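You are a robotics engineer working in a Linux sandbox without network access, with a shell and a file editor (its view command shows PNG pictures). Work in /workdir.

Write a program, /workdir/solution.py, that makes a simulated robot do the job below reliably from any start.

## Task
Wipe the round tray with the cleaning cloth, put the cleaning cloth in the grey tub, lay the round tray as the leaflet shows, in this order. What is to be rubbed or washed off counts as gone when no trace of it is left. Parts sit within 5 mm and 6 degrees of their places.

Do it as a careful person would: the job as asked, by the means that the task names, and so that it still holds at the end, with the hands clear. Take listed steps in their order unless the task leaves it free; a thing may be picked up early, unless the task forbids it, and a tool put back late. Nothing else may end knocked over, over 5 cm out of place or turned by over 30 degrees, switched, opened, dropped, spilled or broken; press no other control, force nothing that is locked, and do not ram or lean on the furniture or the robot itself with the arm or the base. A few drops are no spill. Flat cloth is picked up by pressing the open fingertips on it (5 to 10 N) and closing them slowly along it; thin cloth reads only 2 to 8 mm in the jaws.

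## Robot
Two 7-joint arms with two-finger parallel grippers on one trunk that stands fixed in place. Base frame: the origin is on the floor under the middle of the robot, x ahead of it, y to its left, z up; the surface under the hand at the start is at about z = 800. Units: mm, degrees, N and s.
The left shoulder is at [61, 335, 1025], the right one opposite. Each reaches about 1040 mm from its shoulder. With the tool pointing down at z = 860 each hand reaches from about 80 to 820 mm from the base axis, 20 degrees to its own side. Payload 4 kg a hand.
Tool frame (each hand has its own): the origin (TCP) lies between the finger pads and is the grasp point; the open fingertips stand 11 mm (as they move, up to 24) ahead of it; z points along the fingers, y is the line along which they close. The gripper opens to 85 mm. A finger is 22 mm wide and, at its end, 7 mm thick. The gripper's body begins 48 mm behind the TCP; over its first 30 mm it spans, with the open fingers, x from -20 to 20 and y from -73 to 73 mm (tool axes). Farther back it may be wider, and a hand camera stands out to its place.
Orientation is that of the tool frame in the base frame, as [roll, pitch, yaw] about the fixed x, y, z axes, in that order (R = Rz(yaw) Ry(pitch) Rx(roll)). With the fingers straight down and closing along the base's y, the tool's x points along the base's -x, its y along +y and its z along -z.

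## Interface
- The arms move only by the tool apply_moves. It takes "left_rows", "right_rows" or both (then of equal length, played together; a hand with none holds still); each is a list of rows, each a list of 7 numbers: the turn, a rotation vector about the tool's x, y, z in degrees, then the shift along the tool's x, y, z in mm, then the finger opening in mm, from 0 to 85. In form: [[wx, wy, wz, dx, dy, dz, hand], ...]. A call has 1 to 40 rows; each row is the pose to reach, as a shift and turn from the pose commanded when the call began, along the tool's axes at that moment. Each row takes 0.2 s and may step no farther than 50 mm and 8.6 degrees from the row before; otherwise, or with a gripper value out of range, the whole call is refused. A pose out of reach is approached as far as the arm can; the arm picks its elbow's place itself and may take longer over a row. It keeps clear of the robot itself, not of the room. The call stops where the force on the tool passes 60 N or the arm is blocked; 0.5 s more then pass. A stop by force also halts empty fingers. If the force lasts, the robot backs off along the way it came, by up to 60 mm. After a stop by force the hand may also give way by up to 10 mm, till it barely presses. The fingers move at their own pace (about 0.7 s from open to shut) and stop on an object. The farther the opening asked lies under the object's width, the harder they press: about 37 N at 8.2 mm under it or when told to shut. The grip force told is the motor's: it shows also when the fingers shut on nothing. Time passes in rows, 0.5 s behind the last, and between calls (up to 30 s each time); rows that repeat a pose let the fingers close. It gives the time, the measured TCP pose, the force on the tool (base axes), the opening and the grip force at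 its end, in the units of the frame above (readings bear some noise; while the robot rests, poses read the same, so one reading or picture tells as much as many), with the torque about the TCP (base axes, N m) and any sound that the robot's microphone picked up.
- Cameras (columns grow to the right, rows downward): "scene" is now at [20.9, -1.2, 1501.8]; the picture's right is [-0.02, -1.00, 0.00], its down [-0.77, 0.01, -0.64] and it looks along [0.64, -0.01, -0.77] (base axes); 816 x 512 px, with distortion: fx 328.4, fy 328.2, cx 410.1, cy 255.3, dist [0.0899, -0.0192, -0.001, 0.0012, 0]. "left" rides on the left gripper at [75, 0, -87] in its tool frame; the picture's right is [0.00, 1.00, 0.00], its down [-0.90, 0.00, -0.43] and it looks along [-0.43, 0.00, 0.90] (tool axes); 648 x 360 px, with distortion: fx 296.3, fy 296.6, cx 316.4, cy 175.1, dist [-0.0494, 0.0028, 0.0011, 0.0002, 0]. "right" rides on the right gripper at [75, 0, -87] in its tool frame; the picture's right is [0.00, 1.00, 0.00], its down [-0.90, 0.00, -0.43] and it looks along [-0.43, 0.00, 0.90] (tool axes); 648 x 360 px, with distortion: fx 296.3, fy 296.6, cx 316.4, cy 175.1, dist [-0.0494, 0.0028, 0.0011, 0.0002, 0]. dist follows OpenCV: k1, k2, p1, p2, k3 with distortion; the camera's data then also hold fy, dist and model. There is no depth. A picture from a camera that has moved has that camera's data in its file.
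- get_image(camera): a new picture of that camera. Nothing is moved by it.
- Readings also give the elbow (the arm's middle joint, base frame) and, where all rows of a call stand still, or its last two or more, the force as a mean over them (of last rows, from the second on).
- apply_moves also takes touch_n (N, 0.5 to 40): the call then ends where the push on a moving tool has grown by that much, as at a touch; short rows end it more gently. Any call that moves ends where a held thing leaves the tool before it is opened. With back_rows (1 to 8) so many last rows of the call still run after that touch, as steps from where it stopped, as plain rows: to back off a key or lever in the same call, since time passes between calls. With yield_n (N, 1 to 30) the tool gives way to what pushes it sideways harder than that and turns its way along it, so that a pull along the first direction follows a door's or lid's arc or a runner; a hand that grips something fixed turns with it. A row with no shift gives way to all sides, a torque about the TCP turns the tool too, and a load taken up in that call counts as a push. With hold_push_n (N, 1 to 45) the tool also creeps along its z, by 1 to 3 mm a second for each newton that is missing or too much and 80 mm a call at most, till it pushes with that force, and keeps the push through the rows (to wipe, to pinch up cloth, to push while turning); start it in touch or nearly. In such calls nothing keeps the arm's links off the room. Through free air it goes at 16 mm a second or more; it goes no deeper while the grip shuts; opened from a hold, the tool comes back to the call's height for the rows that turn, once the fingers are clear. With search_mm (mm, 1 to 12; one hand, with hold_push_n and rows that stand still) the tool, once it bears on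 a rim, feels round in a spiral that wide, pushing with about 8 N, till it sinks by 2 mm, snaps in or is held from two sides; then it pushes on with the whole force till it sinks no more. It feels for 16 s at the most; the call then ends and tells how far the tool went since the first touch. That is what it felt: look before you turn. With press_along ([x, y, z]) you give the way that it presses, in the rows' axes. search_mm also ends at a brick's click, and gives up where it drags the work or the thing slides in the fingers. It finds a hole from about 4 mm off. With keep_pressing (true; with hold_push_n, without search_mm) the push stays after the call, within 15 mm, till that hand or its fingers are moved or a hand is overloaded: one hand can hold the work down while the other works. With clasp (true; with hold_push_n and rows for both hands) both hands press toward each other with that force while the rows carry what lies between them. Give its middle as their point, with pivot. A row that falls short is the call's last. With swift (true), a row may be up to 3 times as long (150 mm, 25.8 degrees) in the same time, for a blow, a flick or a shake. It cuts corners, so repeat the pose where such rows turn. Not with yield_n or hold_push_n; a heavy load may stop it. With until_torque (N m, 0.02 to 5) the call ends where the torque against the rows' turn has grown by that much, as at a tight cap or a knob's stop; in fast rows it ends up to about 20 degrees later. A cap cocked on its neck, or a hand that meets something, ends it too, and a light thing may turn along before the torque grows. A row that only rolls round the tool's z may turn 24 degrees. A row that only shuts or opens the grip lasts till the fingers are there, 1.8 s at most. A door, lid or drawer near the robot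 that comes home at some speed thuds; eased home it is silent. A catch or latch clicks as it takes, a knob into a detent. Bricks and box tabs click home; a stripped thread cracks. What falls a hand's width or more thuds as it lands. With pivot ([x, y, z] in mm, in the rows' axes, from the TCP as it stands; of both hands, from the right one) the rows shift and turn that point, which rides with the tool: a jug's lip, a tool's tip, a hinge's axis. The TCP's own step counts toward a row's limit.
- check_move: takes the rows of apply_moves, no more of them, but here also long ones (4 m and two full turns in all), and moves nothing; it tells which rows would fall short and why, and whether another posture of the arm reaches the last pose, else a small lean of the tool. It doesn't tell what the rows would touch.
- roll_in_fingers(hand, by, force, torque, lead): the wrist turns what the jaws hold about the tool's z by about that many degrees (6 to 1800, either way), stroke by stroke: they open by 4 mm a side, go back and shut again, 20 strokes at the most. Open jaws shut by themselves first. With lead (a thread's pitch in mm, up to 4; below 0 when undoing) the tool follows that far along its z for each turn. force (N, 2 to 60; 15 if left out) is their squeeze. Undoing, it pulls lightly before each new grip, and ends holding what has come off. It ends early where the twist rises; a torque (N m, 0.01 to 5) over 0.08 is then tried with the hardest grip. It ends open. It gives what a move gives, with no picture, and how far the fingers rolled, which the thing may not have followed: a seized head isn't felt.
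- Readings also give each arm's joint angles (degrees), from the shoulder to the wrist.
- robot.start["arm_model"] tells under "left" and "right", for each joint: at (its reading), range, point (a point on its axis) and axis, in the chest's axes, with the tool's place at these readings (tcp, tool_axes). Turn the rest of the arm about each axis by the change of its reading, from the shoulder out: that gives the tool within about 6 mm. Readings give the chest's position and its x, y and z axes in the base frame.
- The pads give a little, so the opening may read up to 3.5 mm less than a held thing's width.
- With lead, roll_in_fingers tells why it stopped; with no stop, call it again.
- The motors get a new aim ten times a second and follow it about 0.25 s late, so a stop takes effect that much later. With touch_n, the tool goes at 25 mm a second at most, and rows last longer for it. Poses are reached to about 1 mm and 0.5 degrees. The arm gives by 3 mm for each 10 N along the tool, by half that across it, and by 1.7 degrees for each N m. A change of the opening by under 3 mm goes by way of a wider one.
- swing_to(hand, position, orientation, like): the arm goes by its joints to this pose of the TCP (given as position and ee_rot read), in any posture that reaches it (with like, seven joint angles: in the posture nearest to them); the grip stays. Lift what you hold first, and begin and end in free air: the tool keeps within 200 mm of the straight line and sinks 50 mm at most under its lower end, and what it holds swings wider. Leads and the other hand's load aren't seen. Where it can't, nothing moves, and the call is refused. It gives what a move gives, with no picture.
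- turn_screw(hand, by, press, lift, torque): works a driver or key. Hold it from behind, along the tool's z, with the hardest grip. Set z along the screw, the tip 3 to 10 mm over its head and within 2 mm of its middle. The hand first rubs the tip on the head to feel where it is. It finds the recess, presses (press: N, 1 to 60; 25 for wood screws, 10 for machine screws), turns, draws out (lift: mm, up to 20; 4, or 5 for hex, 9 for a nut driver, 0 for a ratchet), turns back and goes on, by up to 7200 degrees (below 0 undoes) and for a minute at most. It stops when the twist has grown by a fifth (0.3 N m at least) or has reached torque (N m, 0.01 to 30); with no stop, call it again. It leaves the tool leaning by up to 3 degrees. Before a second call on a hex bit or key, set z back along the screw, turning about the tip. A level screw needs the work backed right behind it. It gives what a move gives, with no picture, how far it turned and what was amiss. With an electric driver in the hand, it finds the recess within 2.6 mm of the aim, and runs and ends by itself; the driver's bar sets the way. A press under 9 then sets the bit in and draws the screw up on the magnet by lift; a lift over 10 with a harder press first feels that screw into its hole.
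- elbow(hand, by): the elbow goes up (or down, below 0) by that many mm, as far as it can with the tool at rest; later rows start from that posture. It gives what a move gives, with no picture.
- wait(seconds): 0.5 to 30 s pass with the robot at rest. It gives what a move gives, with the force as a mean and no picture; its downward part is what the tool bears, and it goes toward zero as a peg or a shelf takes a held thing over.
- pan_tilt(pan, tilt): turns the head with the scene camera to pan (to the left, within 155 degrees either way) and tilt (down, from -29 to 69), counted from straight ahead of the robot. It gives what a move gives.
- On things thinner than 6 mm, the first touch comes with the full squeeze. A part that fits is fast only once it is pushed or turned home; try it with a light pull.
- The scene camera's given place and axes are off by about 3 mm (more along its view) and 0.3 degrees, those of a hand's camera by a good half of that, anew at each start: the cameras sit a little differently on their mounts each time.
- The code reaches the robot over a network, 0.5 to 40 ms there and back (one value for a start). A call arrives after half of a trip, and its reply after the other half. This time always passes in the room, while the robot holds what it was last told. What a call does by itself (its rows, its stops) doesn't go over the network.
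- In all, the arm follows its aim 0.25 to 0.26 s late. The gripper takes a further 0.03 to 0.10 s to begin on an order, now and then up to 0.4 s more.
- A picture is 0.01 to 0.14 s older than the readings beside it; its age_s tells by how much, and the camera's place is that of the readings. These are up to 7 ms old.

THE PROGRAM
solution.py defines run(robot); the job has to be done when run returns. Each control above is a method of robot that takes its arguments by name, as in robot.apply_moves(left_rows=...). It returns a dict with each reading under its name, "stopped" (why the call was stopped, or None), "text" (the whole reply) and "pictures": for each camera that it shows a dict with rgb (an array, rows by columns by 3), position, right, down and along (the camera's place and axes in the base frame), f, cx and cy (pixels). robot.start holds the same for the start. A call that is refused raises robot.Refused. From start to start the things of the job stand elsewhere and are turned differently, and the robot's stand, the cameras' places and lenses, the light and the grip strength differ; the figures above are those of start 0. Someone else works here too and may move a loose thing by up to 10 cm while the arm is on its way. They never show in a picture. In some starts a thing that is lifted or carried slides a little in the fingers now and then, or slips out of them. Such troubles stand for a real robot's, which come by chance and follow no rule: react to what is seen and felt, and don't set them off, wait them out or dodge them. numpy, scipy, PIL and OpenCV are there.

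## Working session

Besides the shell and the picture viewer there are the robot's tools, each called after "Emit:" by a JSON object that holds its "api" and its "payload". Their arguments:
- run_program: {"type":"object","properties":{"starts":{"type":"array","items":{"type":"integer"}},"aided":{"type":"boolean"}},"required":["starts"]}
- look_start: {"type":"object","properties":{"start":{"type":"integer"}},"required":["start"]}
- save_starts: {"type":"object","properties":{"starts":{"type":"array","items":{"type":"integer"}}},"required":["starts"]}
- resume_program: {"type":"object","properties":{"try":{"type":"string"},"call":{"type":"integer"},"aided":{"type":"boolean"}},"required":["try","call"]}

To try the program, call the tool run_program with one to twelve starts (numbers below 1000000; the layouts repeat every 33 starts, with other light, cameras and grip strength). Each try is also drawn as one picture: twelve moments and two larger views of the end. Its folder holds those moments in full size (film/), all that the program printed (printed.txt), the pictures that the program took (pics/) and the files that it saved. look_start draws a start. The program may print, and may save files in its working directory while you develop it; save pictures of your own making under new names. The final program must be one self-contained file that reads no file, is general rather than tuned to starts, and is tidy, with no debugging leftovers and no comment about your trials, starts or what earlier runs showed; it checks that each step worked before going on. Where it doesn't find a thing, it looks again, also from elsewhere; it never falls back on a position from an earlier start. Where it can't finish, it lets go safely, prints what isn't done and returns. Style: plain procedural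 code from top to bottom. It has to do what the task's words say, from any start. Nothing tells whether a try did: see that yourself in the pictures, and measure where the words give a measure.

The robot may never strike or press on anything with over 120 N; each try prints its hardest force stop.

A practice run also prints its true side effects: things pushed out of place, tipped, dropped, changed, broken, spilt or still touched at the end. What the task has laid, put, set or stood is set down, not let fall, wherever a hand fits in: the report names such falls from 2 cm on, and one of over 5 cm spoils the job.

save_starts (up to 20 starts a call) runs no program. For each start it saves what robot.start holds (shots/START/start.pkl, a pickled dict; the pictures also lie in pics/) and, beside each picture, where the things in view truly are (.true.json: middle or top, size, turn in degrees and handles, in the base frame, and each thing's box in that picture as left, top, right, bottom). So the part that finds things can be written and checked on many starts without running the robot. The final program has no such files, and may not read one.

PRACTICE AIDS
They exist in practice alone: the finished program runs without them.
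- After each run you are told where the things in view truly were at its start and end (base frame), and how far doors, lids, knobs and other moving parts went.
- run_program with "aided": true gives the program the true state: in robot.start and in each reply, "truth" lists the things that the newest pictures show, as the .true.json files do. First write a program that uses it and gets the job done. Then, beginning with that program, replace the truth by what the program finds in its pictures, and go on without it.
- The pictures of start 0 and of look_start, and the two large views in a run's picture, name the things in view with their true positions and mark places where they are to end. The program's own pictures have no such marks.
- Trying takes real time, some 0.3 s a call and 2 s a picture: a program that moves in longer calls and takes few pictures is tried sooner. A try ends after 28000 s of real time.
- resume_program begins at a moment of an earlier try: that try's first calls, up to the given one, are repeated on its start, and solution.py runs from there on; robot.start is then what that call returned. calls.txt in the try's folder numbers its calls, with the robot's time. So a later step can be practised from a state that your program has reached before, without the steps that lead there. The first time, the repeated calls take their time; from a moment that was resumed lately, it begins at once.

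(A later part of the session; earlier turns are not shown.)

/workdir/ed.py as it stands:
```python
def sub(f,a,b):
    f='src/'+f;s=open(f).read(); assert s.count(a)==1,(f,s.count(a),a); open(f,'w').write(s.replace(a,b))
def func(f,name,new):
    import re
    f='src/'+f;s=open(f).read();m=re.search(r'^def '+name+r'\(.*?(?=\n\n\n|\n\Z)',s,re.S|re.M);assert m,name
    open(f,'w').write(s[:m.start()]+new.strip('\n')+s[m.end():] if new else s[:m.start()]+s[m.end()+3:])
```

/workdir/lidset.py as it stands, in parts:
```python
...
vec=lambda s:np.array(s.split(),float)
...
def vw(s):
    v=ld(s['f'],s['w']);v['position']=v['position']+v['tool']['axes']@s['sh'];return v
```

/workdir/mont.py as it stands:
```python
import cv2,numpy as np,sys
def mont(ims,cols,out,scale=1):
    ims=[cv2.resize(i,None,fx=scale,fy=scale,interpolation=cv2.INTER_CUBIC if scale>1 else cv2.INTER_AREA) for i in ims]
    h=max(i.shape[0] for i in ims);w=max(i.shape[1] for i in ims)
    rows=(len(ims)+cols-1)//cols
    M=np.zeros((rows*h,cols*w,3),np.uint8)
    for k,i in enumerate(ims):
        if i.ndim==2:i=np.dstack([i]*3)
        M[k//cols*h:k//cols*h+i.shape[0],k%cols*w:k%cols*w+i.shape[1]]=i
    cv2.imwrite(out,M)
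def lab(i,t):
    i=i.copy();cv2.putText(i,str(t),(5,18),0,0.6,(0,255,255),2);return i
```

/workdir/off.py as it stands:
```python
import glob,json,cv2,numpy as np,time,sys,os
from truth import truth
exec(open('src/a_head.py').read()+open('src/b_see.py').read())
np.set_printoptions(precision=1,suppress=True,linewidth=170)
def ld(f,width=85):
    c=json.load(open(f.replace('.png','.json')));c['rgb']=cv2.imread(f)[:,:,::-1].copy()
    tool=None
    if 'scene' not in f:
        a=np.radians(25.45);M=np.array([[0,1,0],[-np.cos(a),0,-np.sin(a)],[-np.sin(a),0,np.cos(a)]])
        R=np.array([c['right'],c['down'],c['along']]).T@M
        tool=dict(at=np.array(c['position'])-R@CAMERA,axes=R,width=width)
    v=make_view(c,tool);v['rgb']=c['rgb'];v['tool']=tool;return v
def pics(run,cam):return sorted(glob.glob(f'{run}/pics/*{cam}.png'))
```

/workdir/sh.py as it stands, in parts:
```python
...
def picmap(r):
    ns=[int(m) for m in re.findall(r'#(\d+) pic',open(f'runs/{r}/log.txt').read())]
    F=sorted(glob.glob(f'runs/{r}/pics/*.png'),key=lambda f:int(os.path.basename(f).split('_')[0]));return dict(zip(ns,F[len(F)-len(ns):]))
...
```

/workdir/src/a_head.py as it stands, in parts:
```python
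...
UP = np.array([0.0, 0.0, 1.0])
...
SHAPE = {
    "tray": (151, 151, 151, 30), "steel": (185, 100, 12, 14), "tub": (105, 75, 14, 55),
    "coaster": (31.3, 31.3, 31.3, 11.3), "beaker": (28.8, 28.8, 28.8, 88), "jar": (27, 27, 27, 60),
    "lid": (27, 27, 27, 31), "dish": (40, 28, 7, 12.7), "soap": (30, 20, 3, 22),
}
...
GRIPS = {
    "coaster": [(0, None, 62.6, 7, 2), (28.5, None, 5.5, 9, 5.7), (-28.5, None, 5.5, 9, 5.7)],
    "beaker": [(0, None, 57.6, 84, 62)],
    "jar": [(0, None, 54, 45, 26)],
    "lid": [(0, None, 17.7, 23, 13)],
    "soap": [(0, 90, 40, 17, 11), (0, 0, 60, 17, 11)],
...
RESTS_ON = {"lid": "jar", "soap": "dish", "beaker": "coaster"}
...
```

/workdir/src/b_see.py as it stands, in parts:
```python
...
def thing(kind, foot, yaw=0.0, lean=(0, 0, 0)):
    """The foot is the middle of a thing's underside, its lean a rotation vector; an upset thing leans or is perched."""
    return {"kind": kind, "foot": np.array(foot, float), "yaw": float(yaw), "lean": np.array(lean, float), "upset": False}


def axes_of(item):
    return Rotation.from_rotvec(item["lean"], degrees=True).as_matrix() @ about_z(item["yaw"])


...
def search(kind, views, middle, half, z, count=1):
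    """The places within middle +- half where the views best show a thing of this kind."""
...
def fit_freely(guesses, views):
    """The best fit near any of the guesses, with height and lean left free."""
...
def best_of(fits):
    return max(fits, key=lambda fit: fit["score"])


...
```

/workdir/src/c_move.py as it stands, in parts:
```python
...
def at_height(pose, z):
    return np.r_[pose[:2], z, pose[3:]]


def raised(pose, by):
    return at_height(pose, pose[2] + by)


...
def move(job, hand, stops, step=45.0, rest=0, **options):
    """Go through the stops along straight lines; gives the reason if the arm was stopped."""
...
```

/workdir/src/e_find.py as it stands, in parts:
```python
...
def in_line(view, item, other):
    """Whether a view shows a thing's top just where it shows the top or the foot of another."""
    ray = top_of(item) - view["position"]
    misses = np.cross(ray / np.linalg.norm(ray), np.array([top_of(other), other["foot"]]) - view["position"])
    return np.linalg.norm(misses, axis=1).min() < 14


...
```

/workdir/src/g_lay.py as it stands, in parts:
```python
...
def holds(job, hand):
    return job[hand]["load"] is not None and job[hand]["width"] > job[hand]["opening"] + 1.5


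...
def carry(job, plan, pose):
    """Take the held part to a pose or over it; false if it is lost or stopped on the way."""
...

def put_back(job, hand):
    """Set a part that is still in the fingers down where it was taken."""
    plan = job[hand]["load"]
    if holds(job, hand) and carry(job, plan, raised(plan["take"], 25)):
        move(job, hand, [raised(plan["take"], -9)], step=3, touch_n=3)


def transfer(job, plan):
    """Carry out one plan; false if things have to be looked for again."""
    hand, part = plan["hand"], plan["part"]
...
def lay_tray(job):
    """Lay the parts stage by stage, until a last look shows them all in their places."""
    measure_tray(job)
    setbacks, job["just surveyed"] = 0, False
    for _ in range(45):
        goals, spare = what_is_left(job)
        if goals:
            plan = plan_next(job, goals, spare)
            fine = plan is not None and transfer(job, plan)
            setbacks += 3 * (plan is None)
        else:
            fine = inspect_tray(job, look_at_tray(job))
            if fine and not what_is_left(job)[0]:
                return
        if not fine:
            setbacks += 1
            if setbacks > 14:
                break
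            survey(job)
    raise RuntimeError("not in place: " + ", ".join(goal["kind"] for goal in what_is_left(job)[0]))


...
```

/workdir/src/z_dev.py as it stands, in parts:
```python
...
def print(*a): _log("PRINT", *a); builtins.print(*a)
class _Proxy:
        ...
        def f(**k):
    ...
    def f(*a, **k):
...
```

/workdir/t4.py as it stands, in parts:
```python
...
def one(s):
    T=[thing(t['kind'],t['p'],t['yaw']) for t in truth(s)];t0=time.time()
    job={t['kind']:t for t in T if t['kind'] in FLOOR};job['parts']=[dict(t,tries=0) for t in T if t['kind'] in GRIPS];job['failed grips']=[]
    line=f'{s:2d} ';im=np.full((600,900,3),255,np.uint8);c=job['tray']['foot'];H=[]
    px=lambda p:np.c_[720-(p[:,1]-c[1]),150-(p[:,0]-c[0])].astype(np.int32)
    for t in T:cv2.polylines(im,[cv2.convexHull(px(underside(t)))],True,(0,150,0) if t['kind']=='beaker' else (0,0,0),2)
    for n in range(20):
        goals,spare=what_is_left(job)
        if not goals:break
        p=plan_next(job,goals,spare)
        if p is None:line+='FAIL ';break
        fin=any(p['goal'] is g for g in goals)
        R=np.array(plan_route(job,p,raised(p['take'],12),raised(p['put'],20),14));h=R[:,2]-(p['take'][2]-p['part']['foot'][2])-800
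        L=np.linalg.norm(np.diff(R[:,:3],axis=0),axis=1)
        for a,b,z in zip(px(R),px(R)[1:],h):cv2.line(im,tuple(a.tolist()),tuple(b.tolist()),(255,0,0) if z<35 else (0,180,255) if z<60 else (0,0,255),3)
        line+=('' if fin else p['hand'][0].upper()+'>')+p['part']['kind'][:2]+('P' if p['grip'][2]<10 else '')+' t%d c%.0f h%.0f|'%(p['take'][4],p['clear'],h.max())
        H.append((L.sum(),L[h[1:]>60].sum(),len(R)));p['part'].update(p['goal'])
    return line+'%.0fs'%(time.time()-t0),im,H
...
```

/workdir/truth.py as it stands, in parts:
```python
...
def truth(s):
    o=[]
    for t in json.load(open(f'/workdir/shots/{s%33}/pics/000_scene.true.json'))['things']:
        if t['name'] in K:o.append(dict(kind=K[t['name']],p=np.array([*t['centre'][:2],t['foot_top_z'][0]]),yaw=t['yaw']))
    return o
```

```bash
cd /workdir && python - <<'E'
from ed import *
func('g_lay.py','put_back','''
def put_back(job, hand):
    """Set a part that is still in the fingers down where it was taken, or failing that under the hand."""
    plan = job[hand]["load"]
    if holds(job, hand):
        carry(job, plan, raised(plan["take"], 25))
    if holds(job, hand):
        move(job, hand, [at_height(job[hand]["pose"], plan["take"][2] - 12)], step=3, touch_n=3)
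''')
sub('g_lay.py','''            fine = plan is not None and transfer(job, plan)
''','''            try:
                fine = plan is not None and transfer(job, plan)
            except RuntimeError:
                fine = False
''')
E
sed -i "s/raised(p\['put'\],20),14)/raised(p['put'],20),0)/" t4.py
cat > t8.py <<'E'
from lidset import *
from multiprocessing import Pool
exec(open('src/e_find.py').read())
def cases():
  for r in sorted(os.listdir('runs')):
    if r[:3] not in sys.argv[1:]:continue
    M=picmap(r);sh={'right':np.zeros(3),'left':np.zeros(3)};first=None;T=truth(int(r[9:]));parts=[thing(t['kind'],t['p'],t['yaw']) for t in T if t['kind'] in GRIPS]
    for l in open(f'runs/{r}/log.txt'):
        m=re.search(r'calibrate (\w+)',l)
        if m:ch=m[1]
        m=re.search(r'shift \[([^\]]*)\]',l)
        if m:sh[ch]=vec(m[1])
        if 'SURVEY' in l:parts=[thing(k,vec(p),float(y)) for k,p,y in re.findall(r'<(\w+) \[([^\]]*)\] y([-\d.]+)',l) if k in GRIPS]
        m=re.search(r'(pick_up|set_down|find_again) (?:<plan )?\w+ <(\w+) \[([^\]]*)\]',l)
        if m:
            if m[1]=='pick_up':cur=min([p for p in parts if p['kind']==m[2]] or [thing(m[2],[0,0,0])],key=lambda p:np.linalg.norm(p['foot']-vec(m[3])));parts=[p for p in parts if p is not cur]+[cur]
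            elif m[1]=='set_down':cur['foot']=vec(m[3])
        if 'put_back' in l:first='next'
        m2=re.search(r'#(\d+) pic (\w+)',l)
        if m2 and first=='next':first=dict(f=M[int(m2[1])],w=85,sh=sh[m2[2]].copy(),n=int(m2[1]))
        if '  TRUTH' in l:tl=l
        if m and m[1]=='find_again':
            spot=vec(re.findall(r'\[([^\]]*)\]',l)[-1]);c=[(np.array(eval(p)),int(t)) for k,p,t in re.findall(r'(\w+)(\[[^\]]*\])t(\d+)',tl) if k==m[2]]
            if c:
                c,t=min(c,key=lambda a:np.linalg.norm(a[0][:2]-spot[:2]))
                if 3<t<60 or m[2] in('coaster','soap') and t<60 and first['n']<500:yield r,first,m[2],spot,[dict(p) for p in parts if p is not cur],c,t
            cur['foot']=vec(m[3])
def one(a):
    r,p,k,spot,known,c,t=a;view=vw(p);t0=time.time()
    known=[o for o in known if o['kind']!=RESTS_ON.get(k)]
    found=[i for z in 800+np.array([4,22,57 if k=='lid' else 38]) for i in search(k,[view],spot,(100,100),z,4)]
    found=[i for i in found if not any(in_line(view,i,o) for o in known)]
    fits=[fit_freely([i],[view]) for i in sorted(found,key=lambda i:-i['score'])[:4]]
    b=best_of(fits);mid=lambda f:f['foot']+axes_of(f)@UP*SHAPE[k][3]/2-c
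    return f"{r[9:]} #{p['n']} {k} tilt {t} best s{b['score']:.2f} lean {np.linalg.norm(b['lean']):.0f} err {mid(b)} others "+' '.join(f"{f['score']:.2f}@{np.linalg.norm(mid(f)):.0f}" for f in fits)+f' {time.time()-t0:.0f}s'
with Pool(2) as P:print('\n'.join(P.map(one,list(cases()))))
E
python t8.py 016
```

```text
199 #112 coaster tilt 0 best s0.64 lean 16 err [0.  1.2 1.2] others 0.64@2 0.51@34 0.64@2 0.35@83 2s
199 #133 coaster tilt 0 best s0.64 lean 9 err [0.2 0.8 1.9] others 0.64@2 0.49@33 0.64@4 0.32@87 2s
199 #240 lid tilt 14 best s0.84 lean 12 err [-0.5  0.3  5.4] others 0.84@5 0.84@7 0.61@27 0.24@104 2s
199 #329 beaker tilt 16 best s0.75 lean 18 err [-1.5  0.9  6.8] others 0.75@7 0.73@8 0.71@22 0.18@111 2s
199 #457 soap tilt 36 best s0.53 lean 34 err [ 2.  -1.7 10.9] others 0.53@11 0.52@6 0.39@103 0.53@12 2s
199 #483 soap tilt 36 best s0.55 lean 36 err [ 0.7 -0.7 12. ] others 0.55@12 0.55@14 0.53@3 0.45@114 3s
203 #96 coaster tilt 27 best s0.78 lean 26 err [-0.9  0.   0.5] others 0.78@1 0.78@3 0.36@92 0.36@91 2s
203 #148 coaster tilt 0 best s0.86 lean 6 err [-0.3  0.5  0.4] others 0.86@1 0.63@77 0.62@78 0.84@5 3s
204 #70 coaster tilt 0 best s0.71 lean 7 err [-1.3  0.6  0.8] others 0.71@2 0.54@35 0.71@2 0.32@95 2s
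204 #93 coaster tilt 0 best s0.84 lean 5 err [-0.5 -0.1  0.8] others 0.84@1 0.60@74 0.54@70 0.52@71 2s
204 #153 dish tilt 7 best s0.61 lean 7 err [-1.   1.1  0.2] others 0.61@2 0.61@2 0.48@32 0.43@66 3s
204 #416 soap tilt 18 best s0.42 lean 17 err [-0.2 -0.1  1.8] others 0.42@2 0.40@5 0.41@6 0.27@17 2s
208 #97 coaster tilt 0 best s0.83 lean 1 err [-0.2 -0.4  2.3] others 0.83@2 0.61@38 0.82@5 0.27@152 2s
208 #121 coaster tilt 0 best s0.88 lean 8 err [ 0.6 -0.   1.7] others 0.88@2 0.65@107 0.26@133 0.25@130 2s
208 #369 soap tilt 0 best s0.54 lean 2 err [ 1.2 -0.1 -2.5] others 0.54@3 0.53@1 0.50@86 0.48@112 2s
209 #97 coaster tilt 36 best s0.72 lean 35 err [-0.7 -1.2  1.3] others 0.72@1 0.51@124 0.50@119 0.72@2 3s
209 #117 coaster tilt 36 best s0.64 lean 6 err [146.5 -92.8   7.6] others 0.64@174 0.64@174 0.64@174 0.32@236 2s
209 #169 coaster tilt 0 best s0.89 lean 1 err [-1.4 -0.7  1.5] others 0.89@2 0.86@85 0.65@36 0.86@85 2s
212 #100 coaster tilt 0 best s0.78 lean 1 err [0.3 0.1 1.9] others 0.78@1 0.78@2 0.78@4 0.38@88 2s
212 #127 coaster tilt 0 best s0.79 lean 6 err [-0.4  0.6  2.5] others 0.79@3 0.78@2 0.78@4 2s
215 #62 coaster tilt 0 best s0.88 lean 10 err [ 0.6 -0.4 -0.4] others 0.88@1 0.67@92 0.64@125 0.62@125 3s
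215 #82 coaster tilt 0 best s0.89 lean 13 err [0.5 0.2 0.3] others 0.89@1 0.62@57 0.62@85 0.62@86 3s
215 #198 coaster tilt 0 best s0.62 lean 7 err [ 0.1 -0.2 -0.9] others 0.62@1 0.37@117 0.61@3 0.36@116 3s
215 #248 dish tilt 18 best s0.58 lean 18 err [ 0.6 -0.3  1.3] others 0.55@10 0.58@1 0.53@154 0.56@151 3s
215 #488 coaster tilt 0 best s0.84 lean 11 err [ 0.9 -0.5  3.1] others 0.84@3 0.82@11 0.47@125 0.49@127 3s
218 #165 coaster tilt 0 best s0.47 lean 46 err [ 13.1 -78.8  22.7] others 0.44@83 0.47@83 0.46@80 0.34@101 3s
218 #211 coaster tilt 0 best s0.85 lean 5 err [ 0.2 -0.8 -0.3] others 0.85@1 0.64@36 0.85@4 0.40@134 3s
226 #114 coaster tilt 0 best s0.62 lean 21 err [-0.8  2.4 -0.6] others 0.62@3 0.52@33 0.61@4 0.48@116 2s
226 #162 coaster tilt 0 best s0.91 lean 3 err [-0.1  1.  -0.2] others 0.91@1 0.65@79 0.65@79 0.90@4 3s
226 #181 coaster tilt 0 best s0.91 lean 7 err [ 0.2  1.5 -0. ] others 0.91@1 0.62@85 0.56@94 0.89@6 2s
226 #220 dish tilt 25 best s0.90 lean 16 err [-0.8  0.7 -1.7] others 0.90@2 0.90@2 0.89@2 0.63@21 4s
226 #287 coaster tilt 0 best s0.65 lean 23 err [-1.5  1.8  1. ] others 0.65@3 0.56@34 0.56@28 0.25@175 2s
226 #328 lid tilt 35 best s0.78 lean 29 err [-1.1  0.5  5.9] others 0.60@38 0.78@6 0.78@8 0.13@59 2s
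230 #60 jar tilt 21 best s0.88 lean 21 err [-0.4  0.1 -2.1] others 0.88@2 0.38@153 0.48@160 0.87@2 2s
230 #166 coaster tilt 0 best s0.70 lean 6 err [ 23.7 -57.7   1.1] others 0.70@62 0.55@68 0.70@62 2s
230 #187 coaster tilt 0 best s0.91 lean 6 err [-0.6 -0.4  1.2] others 0.91@1 0.51@55 0.87@10 0.57@56 2s
231 #103 coaster tilt 27 best s0.82 lean 18 err [ 0.1 -0.5 -2.7] others 0.82@3 0.81@3 0.81@6 0.63@120 2s
231 #133 coaster tilt 0 best s0.62 lean 8 err [-0.  -0.2  2.8] others 0.62@3 0.62@3 0.52@23 0.16@108 3s
```

```bash
cd /workdir && time python t4.py $(seq 0 32) | cut -c1-220
```

```text
 0 ja t30 c30 h68|co t15 c7 h62|co t15 c6 h54|L>diP t0 c10 h55|di t22 c10 h50|li t0 c25 h87|be t15 c27 h60|be t22 c11 h60|so t0 c7 h45|10s
 1 ja t15 c17 h68|co t8 c15 h44|co t15 c19 h44|di t8 c5 h45|li t30 c28 h87|be t15 c28 h60|be t22 c26 h60|so t0 c7 h45|5s
 2 ja t30 c30 h68|co t8 c8 h44|co t8 c8 h44|di t0 c5 h45|li t0 c28 h87|be t8 c30 h60|be t15 c18 h60|L>so t0 c6 h29|so t0 c7 h45|5s
 3 ja t0 c13 h68|co t8 c7 h60|co t8 c5 h60|di t0 c5 h50|li t0 c26 h87|be t8 c30 h60|be t8 c11 h60|so t0 c7 h45|7s
 4 ja t8 c16 h73|co t8 c17 h44|co t8 c8 h44|di t0 c17 h45|li t0 c29 h87|be t15 c30 h60|be t15 c18 h60|so t0 c7 h45|7s
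 5 ja t0 c28 h68|co t22 c8 h44|co t15 c6 h44|di t0 c5 h45|li t15 c29 h87|be t15 c27 h60|be t22 c11 h60|so t0 c7 h45|8s
 6 co t15 c7 h62|co t22 c7 h69|diP t0 c30 h44|L>ja t0 c16 h64|ja t0 c16 h93|li t15 c12 h87|be t15 c25 h60|be t22 c11 h60|so t0 c7 h45|11s
 7 ja t8 c19 h68|co t15 c12 h44|co t22 c7 h44|di t0 c5 h62|li t22 c13 h87|be t8 c30 h60|be t15 c18 h60|so t0 c7 h45|6s
 8 ja t8 c29 h68|co t8 c17 h49|co t8 c5 h49|L>diP t0 c8 h43|di t0 c8 h45|li t0 c18 h87|be t22 c30 h60|be t15 c18 h60|so t0 c7 h52|7s
 9 ja t8 c18 h68|co t8 c24 h44|co t22 c6 h44|di t0 c5 h45|li t0 c23 h87|be t30 c30 h60|be t15 c18 h60|L>so t8 c7 h29|so t0 c7 h45|6s
10 ja t0 c25 h81|co t30 c7 h67|co t8 c28 h57|di t0 c5 h60|li t0 c17 h87|be t8 c30 h60|be t15 c29 h60|so t30 c9 h45|5s
11 ja t30 c20 h68|co t15 c15 h44|co t30 c6 h44|L>diP t0 c7 h28|di t0 c8 h70|be t15 c29 h60|be t22 c16 h60|so t22 c9 h45|L>li t0 c15 h36|li t0 c15 h87|8s
12 ja t8 c19 h68|co t8 c14 h44|co t30 c4 h44|di t0 c3 h45|li t0 c17 h87|be t8 c30 h60|be t15 c18 h60|L>so t0 c7 h29|so t0 c7 h45|14s
13 ja t15 c25 h68|co t15 c9 h49|co t15 c6 h49|di t0 c6 h50|li t0 c17 h87|be t15 c30 h60|be t22 c11 h60|so t0 c7 h45|12s
14 ja t15 c21 h69|co t8 c11 h66|co t22 c5 h45|L>di t15 c7 h107|di t22 c10 h57|li t15 c13 h87|be t15 c30 h60|be t22 c26 h60|so t8 c7 h45|10s
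15 ja t30 c15 h68|co t15 c13 h44|di t22 c5 h64|L>co t0 c14 h28|co t30 c14 h67|li t15 c16 h87|be t15 c30 h60|be t22 c16 h60|so t22 c9 h45|5s
16 ja t0 c30 h68|co t8 c10 h57|di t0 c5 h45|co t15 c4 h53|li t30 c25 h87|be t8 c30 h60|be t15 c18 h60|L>so t8 c7 h29|so t0 c7 h52|11s
17 co t15 c12 h62|L>ja t0 c29 h73|ja t0 c29 h68|L>coP t0 c9 h24|co t15 c9 h44|L>di t0 c5 h66|di t0 c18 h60|li t15 c16 h87|be t15 c30 h60|be t22 c16 h60|L>so t0 c7 h29|so t0 c7 h45|24s
18 ja t15 c30 h68|co t8 c7 h44|co t15 c7 h44|L>di t0 c12 h29|di t15 c12 h48|li t22 c13 h87|be t15 c30 h60|be t22 c26 h60|so t0 c7 h45|6s
19 ja t30 c30 h68|co t15 c10 h48|co t22 c24 h44|di t0 c5 h45|li t0 c12 h87|be t22 c30 h60|be t22 c12 h60|so t22 c8 h45|6s
20 ja t8 c13 h126|co t15 c13 h102|co t8 c8 h102|di t22 c4 h103|li t8 c18 h114|be t8 c30 h60|be t15 c18 h60|so t0 c7 h45|6s
21 ja t0 c17 h68|co t15 c11 h44|co t22 c6 h44|L>di t0 c12 h29|di t0 c12 h56|li t0 c30 h87|be t15 c30 h60|be t22 c11 h60|R>so t0 c6 h29|so t0 c7 h45|7s
22 ja t22 c27 h69|co t15 c9 h45|co t15 c5 h45|di t0 c5 h46|li t0 c27 h87|be t15 c27 h60|be t22 c11 h60|so t0 c7 h45|7s
23 ja t15 c12 h73|co t8 c7 h49|co t8 c5 h49|di t15 c4 h50|li t0 c30 h87|be t8 c30 h60|be t15 c18 h60|so t0 c7 h45|9s
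24 ja t8 c30 h69|co t8 c7 h45|co t15 c6 h45|di t0 c5 h60|li t0 c15 h87|be t8 c30 h60|be t8 c11 h60|so t0 c7 h45|8s
25 ja t30 c30 h73|co t8 c7 h57|co t8 c5 h56|di t0 c5 h50|li t0 c20 h87|be t8 c30 h60|be t15 c29 h60|so t0 c7 h45|7s
26 ja t8 c19 h69|co t22 c10 h45|co t8 c5 h106|di t0 c5 h46|li t0 c26 h87|be t8 c30 h60|be t15 c18 h60|so t0 c7 h45|9s
27 co t8 c22 h44|co t22 c4 h44|di t0 c5 h50|L>ja t0 c18 h52|ja t8 c18 h68|li t0 c21 h87|be t22 c30 h60|be t15 c18 h60|so t0 c7 h45|9s
28 ja t22 c19 h73|co t15 c24 h44|di t0 c5 h45|co t30 c3 h44|li t0 c30 h87|be t15 c30 h60|be t22 c11 h60|so t0 c7 h45|8s
29 ja t15 c13 h68|co t15 c9 h44|co t15 c6 h54|L>di t0 c8 h41|di t0 c8 h50|li t0 c17 h87|be t15 c30 h60|be t22 c11 h60|so t0 c7 h45|6s
30 ja t30 c30 h68|co t8 c8 h46|co t8 c5 h44|di t0 c5 h45|li t8 c13 h87|be t8 c30 h60|be t15 c18 h60|so t0 c6 h45|6s
31 co t15 c10 h45|co t15 c4 h45|di t15 c5 h46|L>ja t0 c25 h52|ja t0 c25 h69|li t8 c20 h87|be t15 c30 h60|so t8 c16 h45|L>be t0 c16 h44|be t22 c16 h60|10s
32 ja t30 c22 h73|co t8 c14 h60|di t8 c5 h50|L>coP t0 c19 h28|co t15 c19 h49|li t0 c26 h87|be t15 c30 h60|be t22 c26 h60|so t0 c7 h45|8s
[498.2  51.8  23.9]
real	2m25.307s
user	3m24.159s
sys	1m3.012s
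```

```bash
cd /workdir && cat build.sh && wc -l src/*.py && ls runs | tail
```

```text
#!/bin/bash
cd /workdir; cat src/[a-g]_*.py > solution.py
if [ "$1" = dev ]; then echo '_WRAP="confirm follow look_closely measure_tray inspect_tray survey calibrate find_cloth cloth_points plan_pinch count_specks plan_next pick_up held_part set_down put_back measure_freely find_again all_there transfer"' >> solution.py; cat src/z_dev.py >> solution.py; [ -n "$2" ] && cat $2 >> solution.py; fi
python -c "import ast;ast.parse(open('solution.py').read())" && wc -l solution.py
   65 src/a_head.py
  240 src/b_see.py
  147 src/c_move.py
  204 src/d_plan.py
  239 src/e_find.py
  156 src/f_wipe.py
  214 src/g_lay.py
   67 src/z_dev.py
 1332 total
016_start212
016_start215
016_start218
016_start226
016_start230
016_start231
017_start15
017_start201
017_start212
017_start24
```

```bash
cd /workdir && cat src/a_head.py src/b_see.py
```

```text
"""Wipe the round tray, put the cloth in the grey tub and lay the tray as the leaflet shows."""
from itertools import product

import cv2
import numpy as np
from scipy import fft
from scipy.ndimage import map_coordinates
from scipy.sparse import csgraph, csr_matrix
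from scipy.spatial import cKDTree
from scipy.spatial.transform import Rotation

UP = np.array([0.0, 0.0, 1.0])
COUNTER = 800.0
CAMERA = np.array([75.0, 0.0, -87.0])
SHOULDER = {"left": np.array([61.0, 335.0, 1025.0]), "right": np.array([61.0, -335.0, 1025.0])}

# Weights on log(R, G, B): an edge counts where this mix falls from the inside to the outside.
# Glare on the steel can outshine the white parts, so a CONTRAST edge counts either way.
DARK, CONTRAST = (-0.33, -0.33, -0.33), (0.33, 0.33, 0.33)
TEAL, NOT_TEAL = (-2.0, 1.3, 0.7), (2.0, -1.3, -0.7)
LEMON, GOLD = (-1.4, 2.3, -0.8), (0.3, 0.7, -1.0)
RED, BLUE, PINK = (2.4, -2.0, -0.3), (-1.0, -0.2, 1.2), (1.0, -1.6, 0.6)
FAINT, CLEAR = 0.35, 0.55

# Half length, half width, corner radius and height of each kind of thing.
SHAPE = {
    "tray": (151, 151, 151, 30), "steel": (185, 100, 12, 14), "tub": (105, 75, 14, 55),
    "coaster": (31.3, 31.3, 31.3, 11.3), "beaker": (28.8, 28.8, 28.8, 88), "jar": (27, 27, 27, 60),
    "lid": (27, 27, 27, 31), "dish": (40, 28, 7, 12.7), "soap": (30, 20, 3, 22),
}
# The edges that a thing shows: inset from its outline, height over its foot, colour.
EDGES = {
    "tray": [(1.5, 29, DARK)],
    "steel": [(0, 13, BLUE)],
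    "tub": [(0, 55, BLUE), (3.5, 55, DARK)],
    "coaster": [(0.2, 11, CONTRAST), (3.6, 11, DARK)],
    "beaker": [(0, 88, TEAL), (3, 88, NOT_TEAL)],
    "jar": [(0, 60, CONTRAST), (3.5, 60, DARK)],
    "lid": [(-0.2, 10.5, RED), (19, 30, GOLD)],
    "dish": [(0, 12.7, CONTRAST), (4, 12.7, DARK)],
    "soap": [(0.2, 19.5, LEMON)],
}
# Ways to grip a part: offset along the closing line, that line's direction in the part's frame, width,
# height of the contact and of the fingertips. The narrow ones pinch a wall.
GRIPS = {
    "coaster": [(0, None, 62.6, 7, 2), (28.5, None, 5.5, 9, 5.7), (-28.5, None, 5.5, 9, 5.7)],
    "beaker": [(0, None, 57.6, 84, 62)],
    "jar": [(0, None, 54, 45, 26)],
    "lid": [(0, None, 17.7, 23, 13)],
    "soap": [(0, 90, 40, 17, 11), (0, 0, 60, 17, 11)],
    "dish": [(0, 90, 56, 8, 2), (38, 0, 4, 9, 5.7), (-38, 0, 4, 9, 5.7), (26, 90, 4, 9, 5.7), (-26, 90, 4, 9, 5.7)],
}
# The leaflet's plan, stage by stage: kind and place from the round tray's middle.
LEAFLET = [
    [("jar", -50, -55), ("coaster", 50, -46), ("coaster", 50, 46), ("dish", -50, 40)],
    [("lid", -50, -55), ("beaker", 50, -46), ("beaker", 50, 46), ("soap", -50, 40)],
]
LEAFLET_YAW = -90.0
# What a part rests on when it is laid, and how far over that thing's foot.
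RESTS_ON = {"lid": "jar", "soap": "dish", "beaker": "coaster"}
SEAT = {"lid": 52.7, "soap": 5.0, "beaker": 5.0}
PARTS = ["lid", "soap", "beaker", "beaker", "dish", "jar", "coaster", "coaster"]
FLOOR = {"tray": 5.0, "steel": 4.0, "tub": 4.0}
TRAVEL = 940.0
PARK = {"left": np.array([330.0, 640.0, 1120.0, 0.0, 18.0]), "right": np.array([470.0, -470.0, 1080.0, -15.0, 0.0])}


# ---------------------------------------------------------------- geometry

def about_z(yaw):
    return Rotation.from_euler("z", yaw, degrees=True).as_matrix()


def wrap(angle, period=360.0):
    return (angle + period / 2) % period - period / 2


def is_round(kind):
    return SHAPE[kind][0] == SHAPE[kind][2]


def thing(kind, foot, yaw=0.0, lean=(0, 0, 0)):
    """The foot is the middle of a thing's underside, its lean a rotation vector; an upset thing leans or is perched."""
    return {"kind": kind, "foot": np.array(foot, float), "yaw": float(yaw), "lean": np.array(lean, float), "upset": False}


def axes_of(item):
    return Rotation.from_rotvec(item["lean"], degrees=True).as_matrix() @ about_z(item["yaw"])


def top_of(item):
    """The middle of the edge by which a thing is mainly seen."""
    return item["foot"] + axes_of(item) @ UP * EDGES[item["kind"]][0][1]


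def outline(kind, inset=0.0, count=64):
    """Points along a thing's outline in its own frame, and their outward normals."""
    a, b, r = SHAPE[kind][:3]
    if is_round(kind):
        t = np.linspace(0, 2 * np.pi, count, endpoint=False)
        normals = np.c_[np.cos(t), np.sin(t), 0 * t]
        return normals * (r - inset), normals
    points, normals = [], []
    for along, out, half, far in ((0, 1, a, b), (1, 0, b, a)):
        for s in np.linspace(r - half, half - r, round(count / 2 * half / (a + b))):
            for side in (-1, 1):
                normals.append(side * np.eye(3)[out])
                points.append(s * np.eye(3)[along] + (far - inset) * normals[-1])
    return np.array(points), np.array(normals)


def underside(item):
    edge = outline(item["kind"], count=32)[0]
    return item["foot"] + np.r_[edge, edge[::2] / 2] @ axes_of(item).T


def beside(item, points):
    """Level distance of points from a thing's outline, below zero inside it."""
    a, b, r = SHAPE[item["kind"]][:3]
    q = np.abs((points - item["foot"]) @ about_z(item["yaw"]))[..., :2] - [a - r, b - r]
    return np.linalg.norm(np.maximum(q, 0), axis=-1) + np.minimum(q.max(axis=-1), 0) - r


def apart(item, other):
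    """Level distance between two things."""
    return np.linalg.norm((item["foot"] - other["foot"])[:2])


def askew(item, other):
    """The turn between two things, as far as their shape shows it."""
    return 0.0 if is_round(item["kind"]) else wrap(item["yaw"] - other["yaw"], 180)


def fingertip(opening):
    """How far the fingertips stand ahead of the TCP."""
    return np.interp(opening, [10, 25, 40, 55, 70, 85], [24.2, 23.8, 22.5, 20.1, 16.3, 11.0])


def finger_sections(opening):
    """Cuts through one finger from its tip back: half width, inner and outer side, z."""
    tip, inner = fingertip(opening), opening / 2
    return np.array([(11, inner, inner + 7, tip), (11, inner, inner + 13, tip - 7),
                     (14, inner, inner + 16, tip - 39), (15, inner - 3, inner + 34, tip - 45),
                     (20, 0, 68, -85)])


# ---------------------------------------------------------------- seeing

def project(view, points):
    """Pixel columns and rows of points in the base frame."""
    q = (points - view["position"]) @ view["axes"].T
    x, y = q[..., 0] / np.maximum(q[..., 2], 1), q[..., 1] / np.maximum(q[..., 2], 1)
    k1, k2, p1, p2, k3 = view["dist"]
    r2 = np.minimum(x * x + y * y, 3)
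    gain = 1 + r2 * (k1 + r2 * (k2 + r2 * k3))
    return (view["f"] * (x * gain + 2 * p1 * x * y + p2 * (r2 + 2 * x * x)) + view["cx"],
            view["fy"] * (y * gain + p1 * (r2 + 2 * y * y) + 2 * p2 * x * y) + view["cy"])


def make_view(picture, tool=None, shift=(0, 0, 0)):
    """A picture ready for matching; "free" marks the pixels that the fingers do not hide."""
    u, _, v = np.linalg.svd(np.array([picture["right"], picture["down"], picture["along"]], float))
    view = {key: picture[key] for key in ("f", "cx", "cy")}
    view.update(axes=u @ v, position=np.array(picture["position"], float) + shift,
                fy=picture.get("fy", picture["f"]), dist=picture.get("dist", [0] * 5))
    view["log"] = cv2.GaussianBlur(np.log(np.asarray(picture["rgb"], np.float32) + 20), (0, 0), 0.6)
    free = np.zeros(view["log"].shape[:2], np.uint8)
    free[3:-3, 3:-3] = 1
    if tool is not None:
        cuts = finger_sections(tool["width"])
        for side in (-1, 1):
            for pair in (cuts[:3], cuts[2:4], [cuts[3], (18, 25, 68, -55)]):
                corners = np.array([(sx * x, side * y, z) for x, y0, y1, z in pair
                                    for y in (y0, y1) for sx in (-1, 1)])
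                pixels = np.transpose(project(view, tool["at"] + corners @ tool["axes"].T))
                cv2.fillConvexPoly(free, cv2.convexHull(pixels.astype(np.int32)), 0)
        free = cv2.erode(free, np.ones((7, 7), np.uint8))
    view["free"] = free.astype(np.float32)
    return view


def mix(view, colour):
    if colour not in view:
        view[colour] = view["log"] @ np.float32(colour)
    return view[colour]


def plan_grid(middle, half, step):
    xs, ys = (np.arange(-round(h / step), round(h / step) + 1) * step for h in half)
    return np.stack(np.meshgrid(middle[0] + xs, middle[1] + ys, [0.0], indexing="ij"), -1)[:, :, 0]


def from_above(view, image, grid, z):
    """The picture as it would lie on the level plane at height z."""
    u, v = project(view, grid + z * UP)
    return cv2.remap(image, u.astype(np.float32), v.astype(np.float32), cv2.INTER_LINEAR)


def search(kind, views, middle, half, z, count=1):
    """The places within middle +- half where the views best show a thing of this kind."""
    size = SHAPE[kind][0] if is_round(kind) else np.hypot(*SHAPE[kind][:2])
    step = 1.5 if size < 60 else 3.0
    pad = int(size / step) + 2
    grid = plan_grid(middle, np.add(half, pad * step), step)
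    padded = [fft.next_fast_len(n) for n in grid.shape[:2]]
    inner = np.s_[:grid.shape[0] - 2 * pad, :grid.shape[1] - 2 * pad]

    def stencil(inset, yaw, power):
        points, normals = (p @ about_z(yaw).T for p in outline(kind, inset, 160))
        marks = np.zeros(padded, np.complex64)
        values = (-normals[:, 0] - 1j * normals[:, 1]) ** power if power else 1
        np.add.at(marks, tuple(np.round(points[:, :2] / step + pad).astype(int).T), values)
        return fft.fft2(marks).conj() / len(points) / len(EDGES[kind])

    slopes, seen = [], 0
    for view in views:
        pixel = np.linalg.norm(view["position"] - [*middle[:2], z]) / view["f"]
        slopes.append([])
        for inset, height, colour in EDGES[kind]:
            image = cv2.GaussianBlur(mix(view, colour), (0, 0), max(0.3, 0.4 * step / pixel))
            flat, free = (from_above(view, i, grid, z + height) for i in (image, view["free"]))
            dx, dy = np.gradient(flat * np.float32(max(1, pixel / step)))
            slope = (dx + 1j * dy) / np.sqrt(dx * dx + dy * dy + 0.03 ** 2)
            slopes[-1].append(fft.fft2(free * slope ** (1 + (colour == CONTRAST)), padded))
            seen = seen + fft.ifft2(fft.fft2(free, padded) * stencil(inset, 0, 0)).real[inner]
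    yaws = [0.0] if is_round(kind) else np.arange(-180, 0, np.degrees(2.5 * step / size))
    slack = cv2.getStructuringElement(cv2.MORPH_ELLIPSE, (2 * round(4.5 / step) + 1,) * 2)
    maps = []
    for yaw in yaws:
        stencils = [stencil(inset, yaw, 1 + (colour == CONTRAST)) for inset, _, colour in EDGES[kind]]
        matches = [fft.ifft2(sum(f * s for f, s in zip(fields, stencils))).real[inner] for fields in slopes]
        maps.append(sum(0.2 * m + 0.8 * cv2.dilate(m.copy(), slack) for m in matches))
    best = np.max(maps, axis=0) / np.maximum(cv2.dilate(seen, slack), 0.5 if len(views) == 1 else 1.3)
    turn, grid, found = np.argmax(maps, axis=0), grid[pad:-pad, pad:-pad], []
    for _ in range(count):
        cell = np.unravel_index(best.argmax(), best.shape)
        found.append(dict(thing(kind, grid[cell] + z * UP, yaws[turn[cell]]), score=float(best[cell])))
        best[np.linalg.norm(grid - grid[cell], axis=2) < 25] = -1
    return found


def edge_scores(item, views, changes, gap):
    """How well the edges fit for each change (x, y, z, lean about x, lean about y, yaw) of a thing."""
    kind = item["kind"]
    leaned = Rotation.from_rotvec(item["lean"] + changes[:, 3:] * [1, 1, 0], degrees=True)
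    turns = (leaned * Rotation.from_rotvec(np.outer(item["yaw"] + changes[:, 5], UP), degrees=True)).as_matrix()
    places = top_of(item) + changes[:, None, :3]
    total, seen = 0, 0
    for view in views:
        pixel = np.linalg.norm(view["position"] - top_of(item)) / view["f"]
        for inset, height, colour in EDGES[kind]:
            points, normals = outline(kind, inset, 72)
            if colour == LEMON:  # a block's outline runs along its foot on the sides that face the camera
                toward = (view["position"] - places) @ turns - points
                height = np.where((toward * normals).sum(axis=2, keepdims=True) > 0, 3, height)
            across = np.multiply.outer([[-gap * pixel], [gap * pixel]], normals)
            u, v = project(view, (points + (height - EDGES[kind][0][1]) * UP + across) @ turns.transpose(0, 2, 1) + places)
            inside, outside = map_coordinates(mix(view, colour), [v, u], order=1)
            free = map_coordinates(view["free"], [v[1], u[1]], order=1)
            fall = np.tanh((inside - outside) / 0.25)
            total = total + (np.maximum(fall, -0.6 * fall * (colour == CONTRAST)) * free).mean(axis=1)
            seen = seen + free.mean(axis=1)
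    return total / np.maximum(seen, 0.3 * len(EDGES[kind]))


def changed(item, change):
    """A thing after such a change, which turns it about the middle of its top."""
    result = thing(item["kind"], item["foot"], item["yaw"] + change[5], item["lean"] + [*change[3:5], 0])
    result["foot"] += top_of(item) + change[:3] - top_of(result)
    return result


def refine(item, views, spread):
    """Fit a thing's edges closely; spread gives the doubt in x, y, z, lean about x and y, and yaw."""
    spread = np.array(spread, float) * [1, 1, 1, 1, 1, not is_round(item["kind"])] + 1e-4
    random = np.random.default_rng(0)
    mean, cover = np.zeros(6), np.eye(6)
    for gap in np.geomspace(2.0, 0.9, 14):
        draws = random.multivariate_normal(mean, cover, 240)
        merit = edge_scores(item, views, draws * spread, gap) - 0.002 * (draws ** 2).sum(axis=1)
        best = draws[np.argsort(-merit)[:30]]
        cover = 0.3 * cover + 0.7 * (best - mean).T @ (best - mean) / len(best)
        mean = best.mean(axis=0)
    return dict(changed(item, mean * spread), score=float(edge_scores(item, views, mean[None] * spread, 1.2)[0]))


def fit_freely(guesses, views):
    """The best fit near any of the guesses, with height and lean left free."""
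    random, starts = np.random.default_rng(0), []
    for guess in guesses:
        changes = random.normal(size=(3000, 6)) * [3.5, 3.5, 5, 22, 22, 10 * (not is_round(guess["kind"]))]
        scores = edge_scores(guess, views, changes, 2.2)
        starts += [(scores[index], changed(guess, changes[index])) for index in np.argsort(-scores)[:2]]
    fits = [refine(start, views, (2, 2, 3.5, 7, 7, 4)) for _, start in sorted(starts, key=lambda pair: -pair[0])[:4]]
    return refine(best_of(fits), views, (1, 1, 1.5, 4, 4, 2))


def best_of(fits):
    return max(fits, key=lambda fit: fit["score"])


def along_ray(item, view, z):
    """The thing's foot if it stands at height z and still shows at the same spot in the view."""
    ray = top_of(item) - view["position"]
    return item["foot"] + ray * (z - item["foot"][2]) / ray[2]
```

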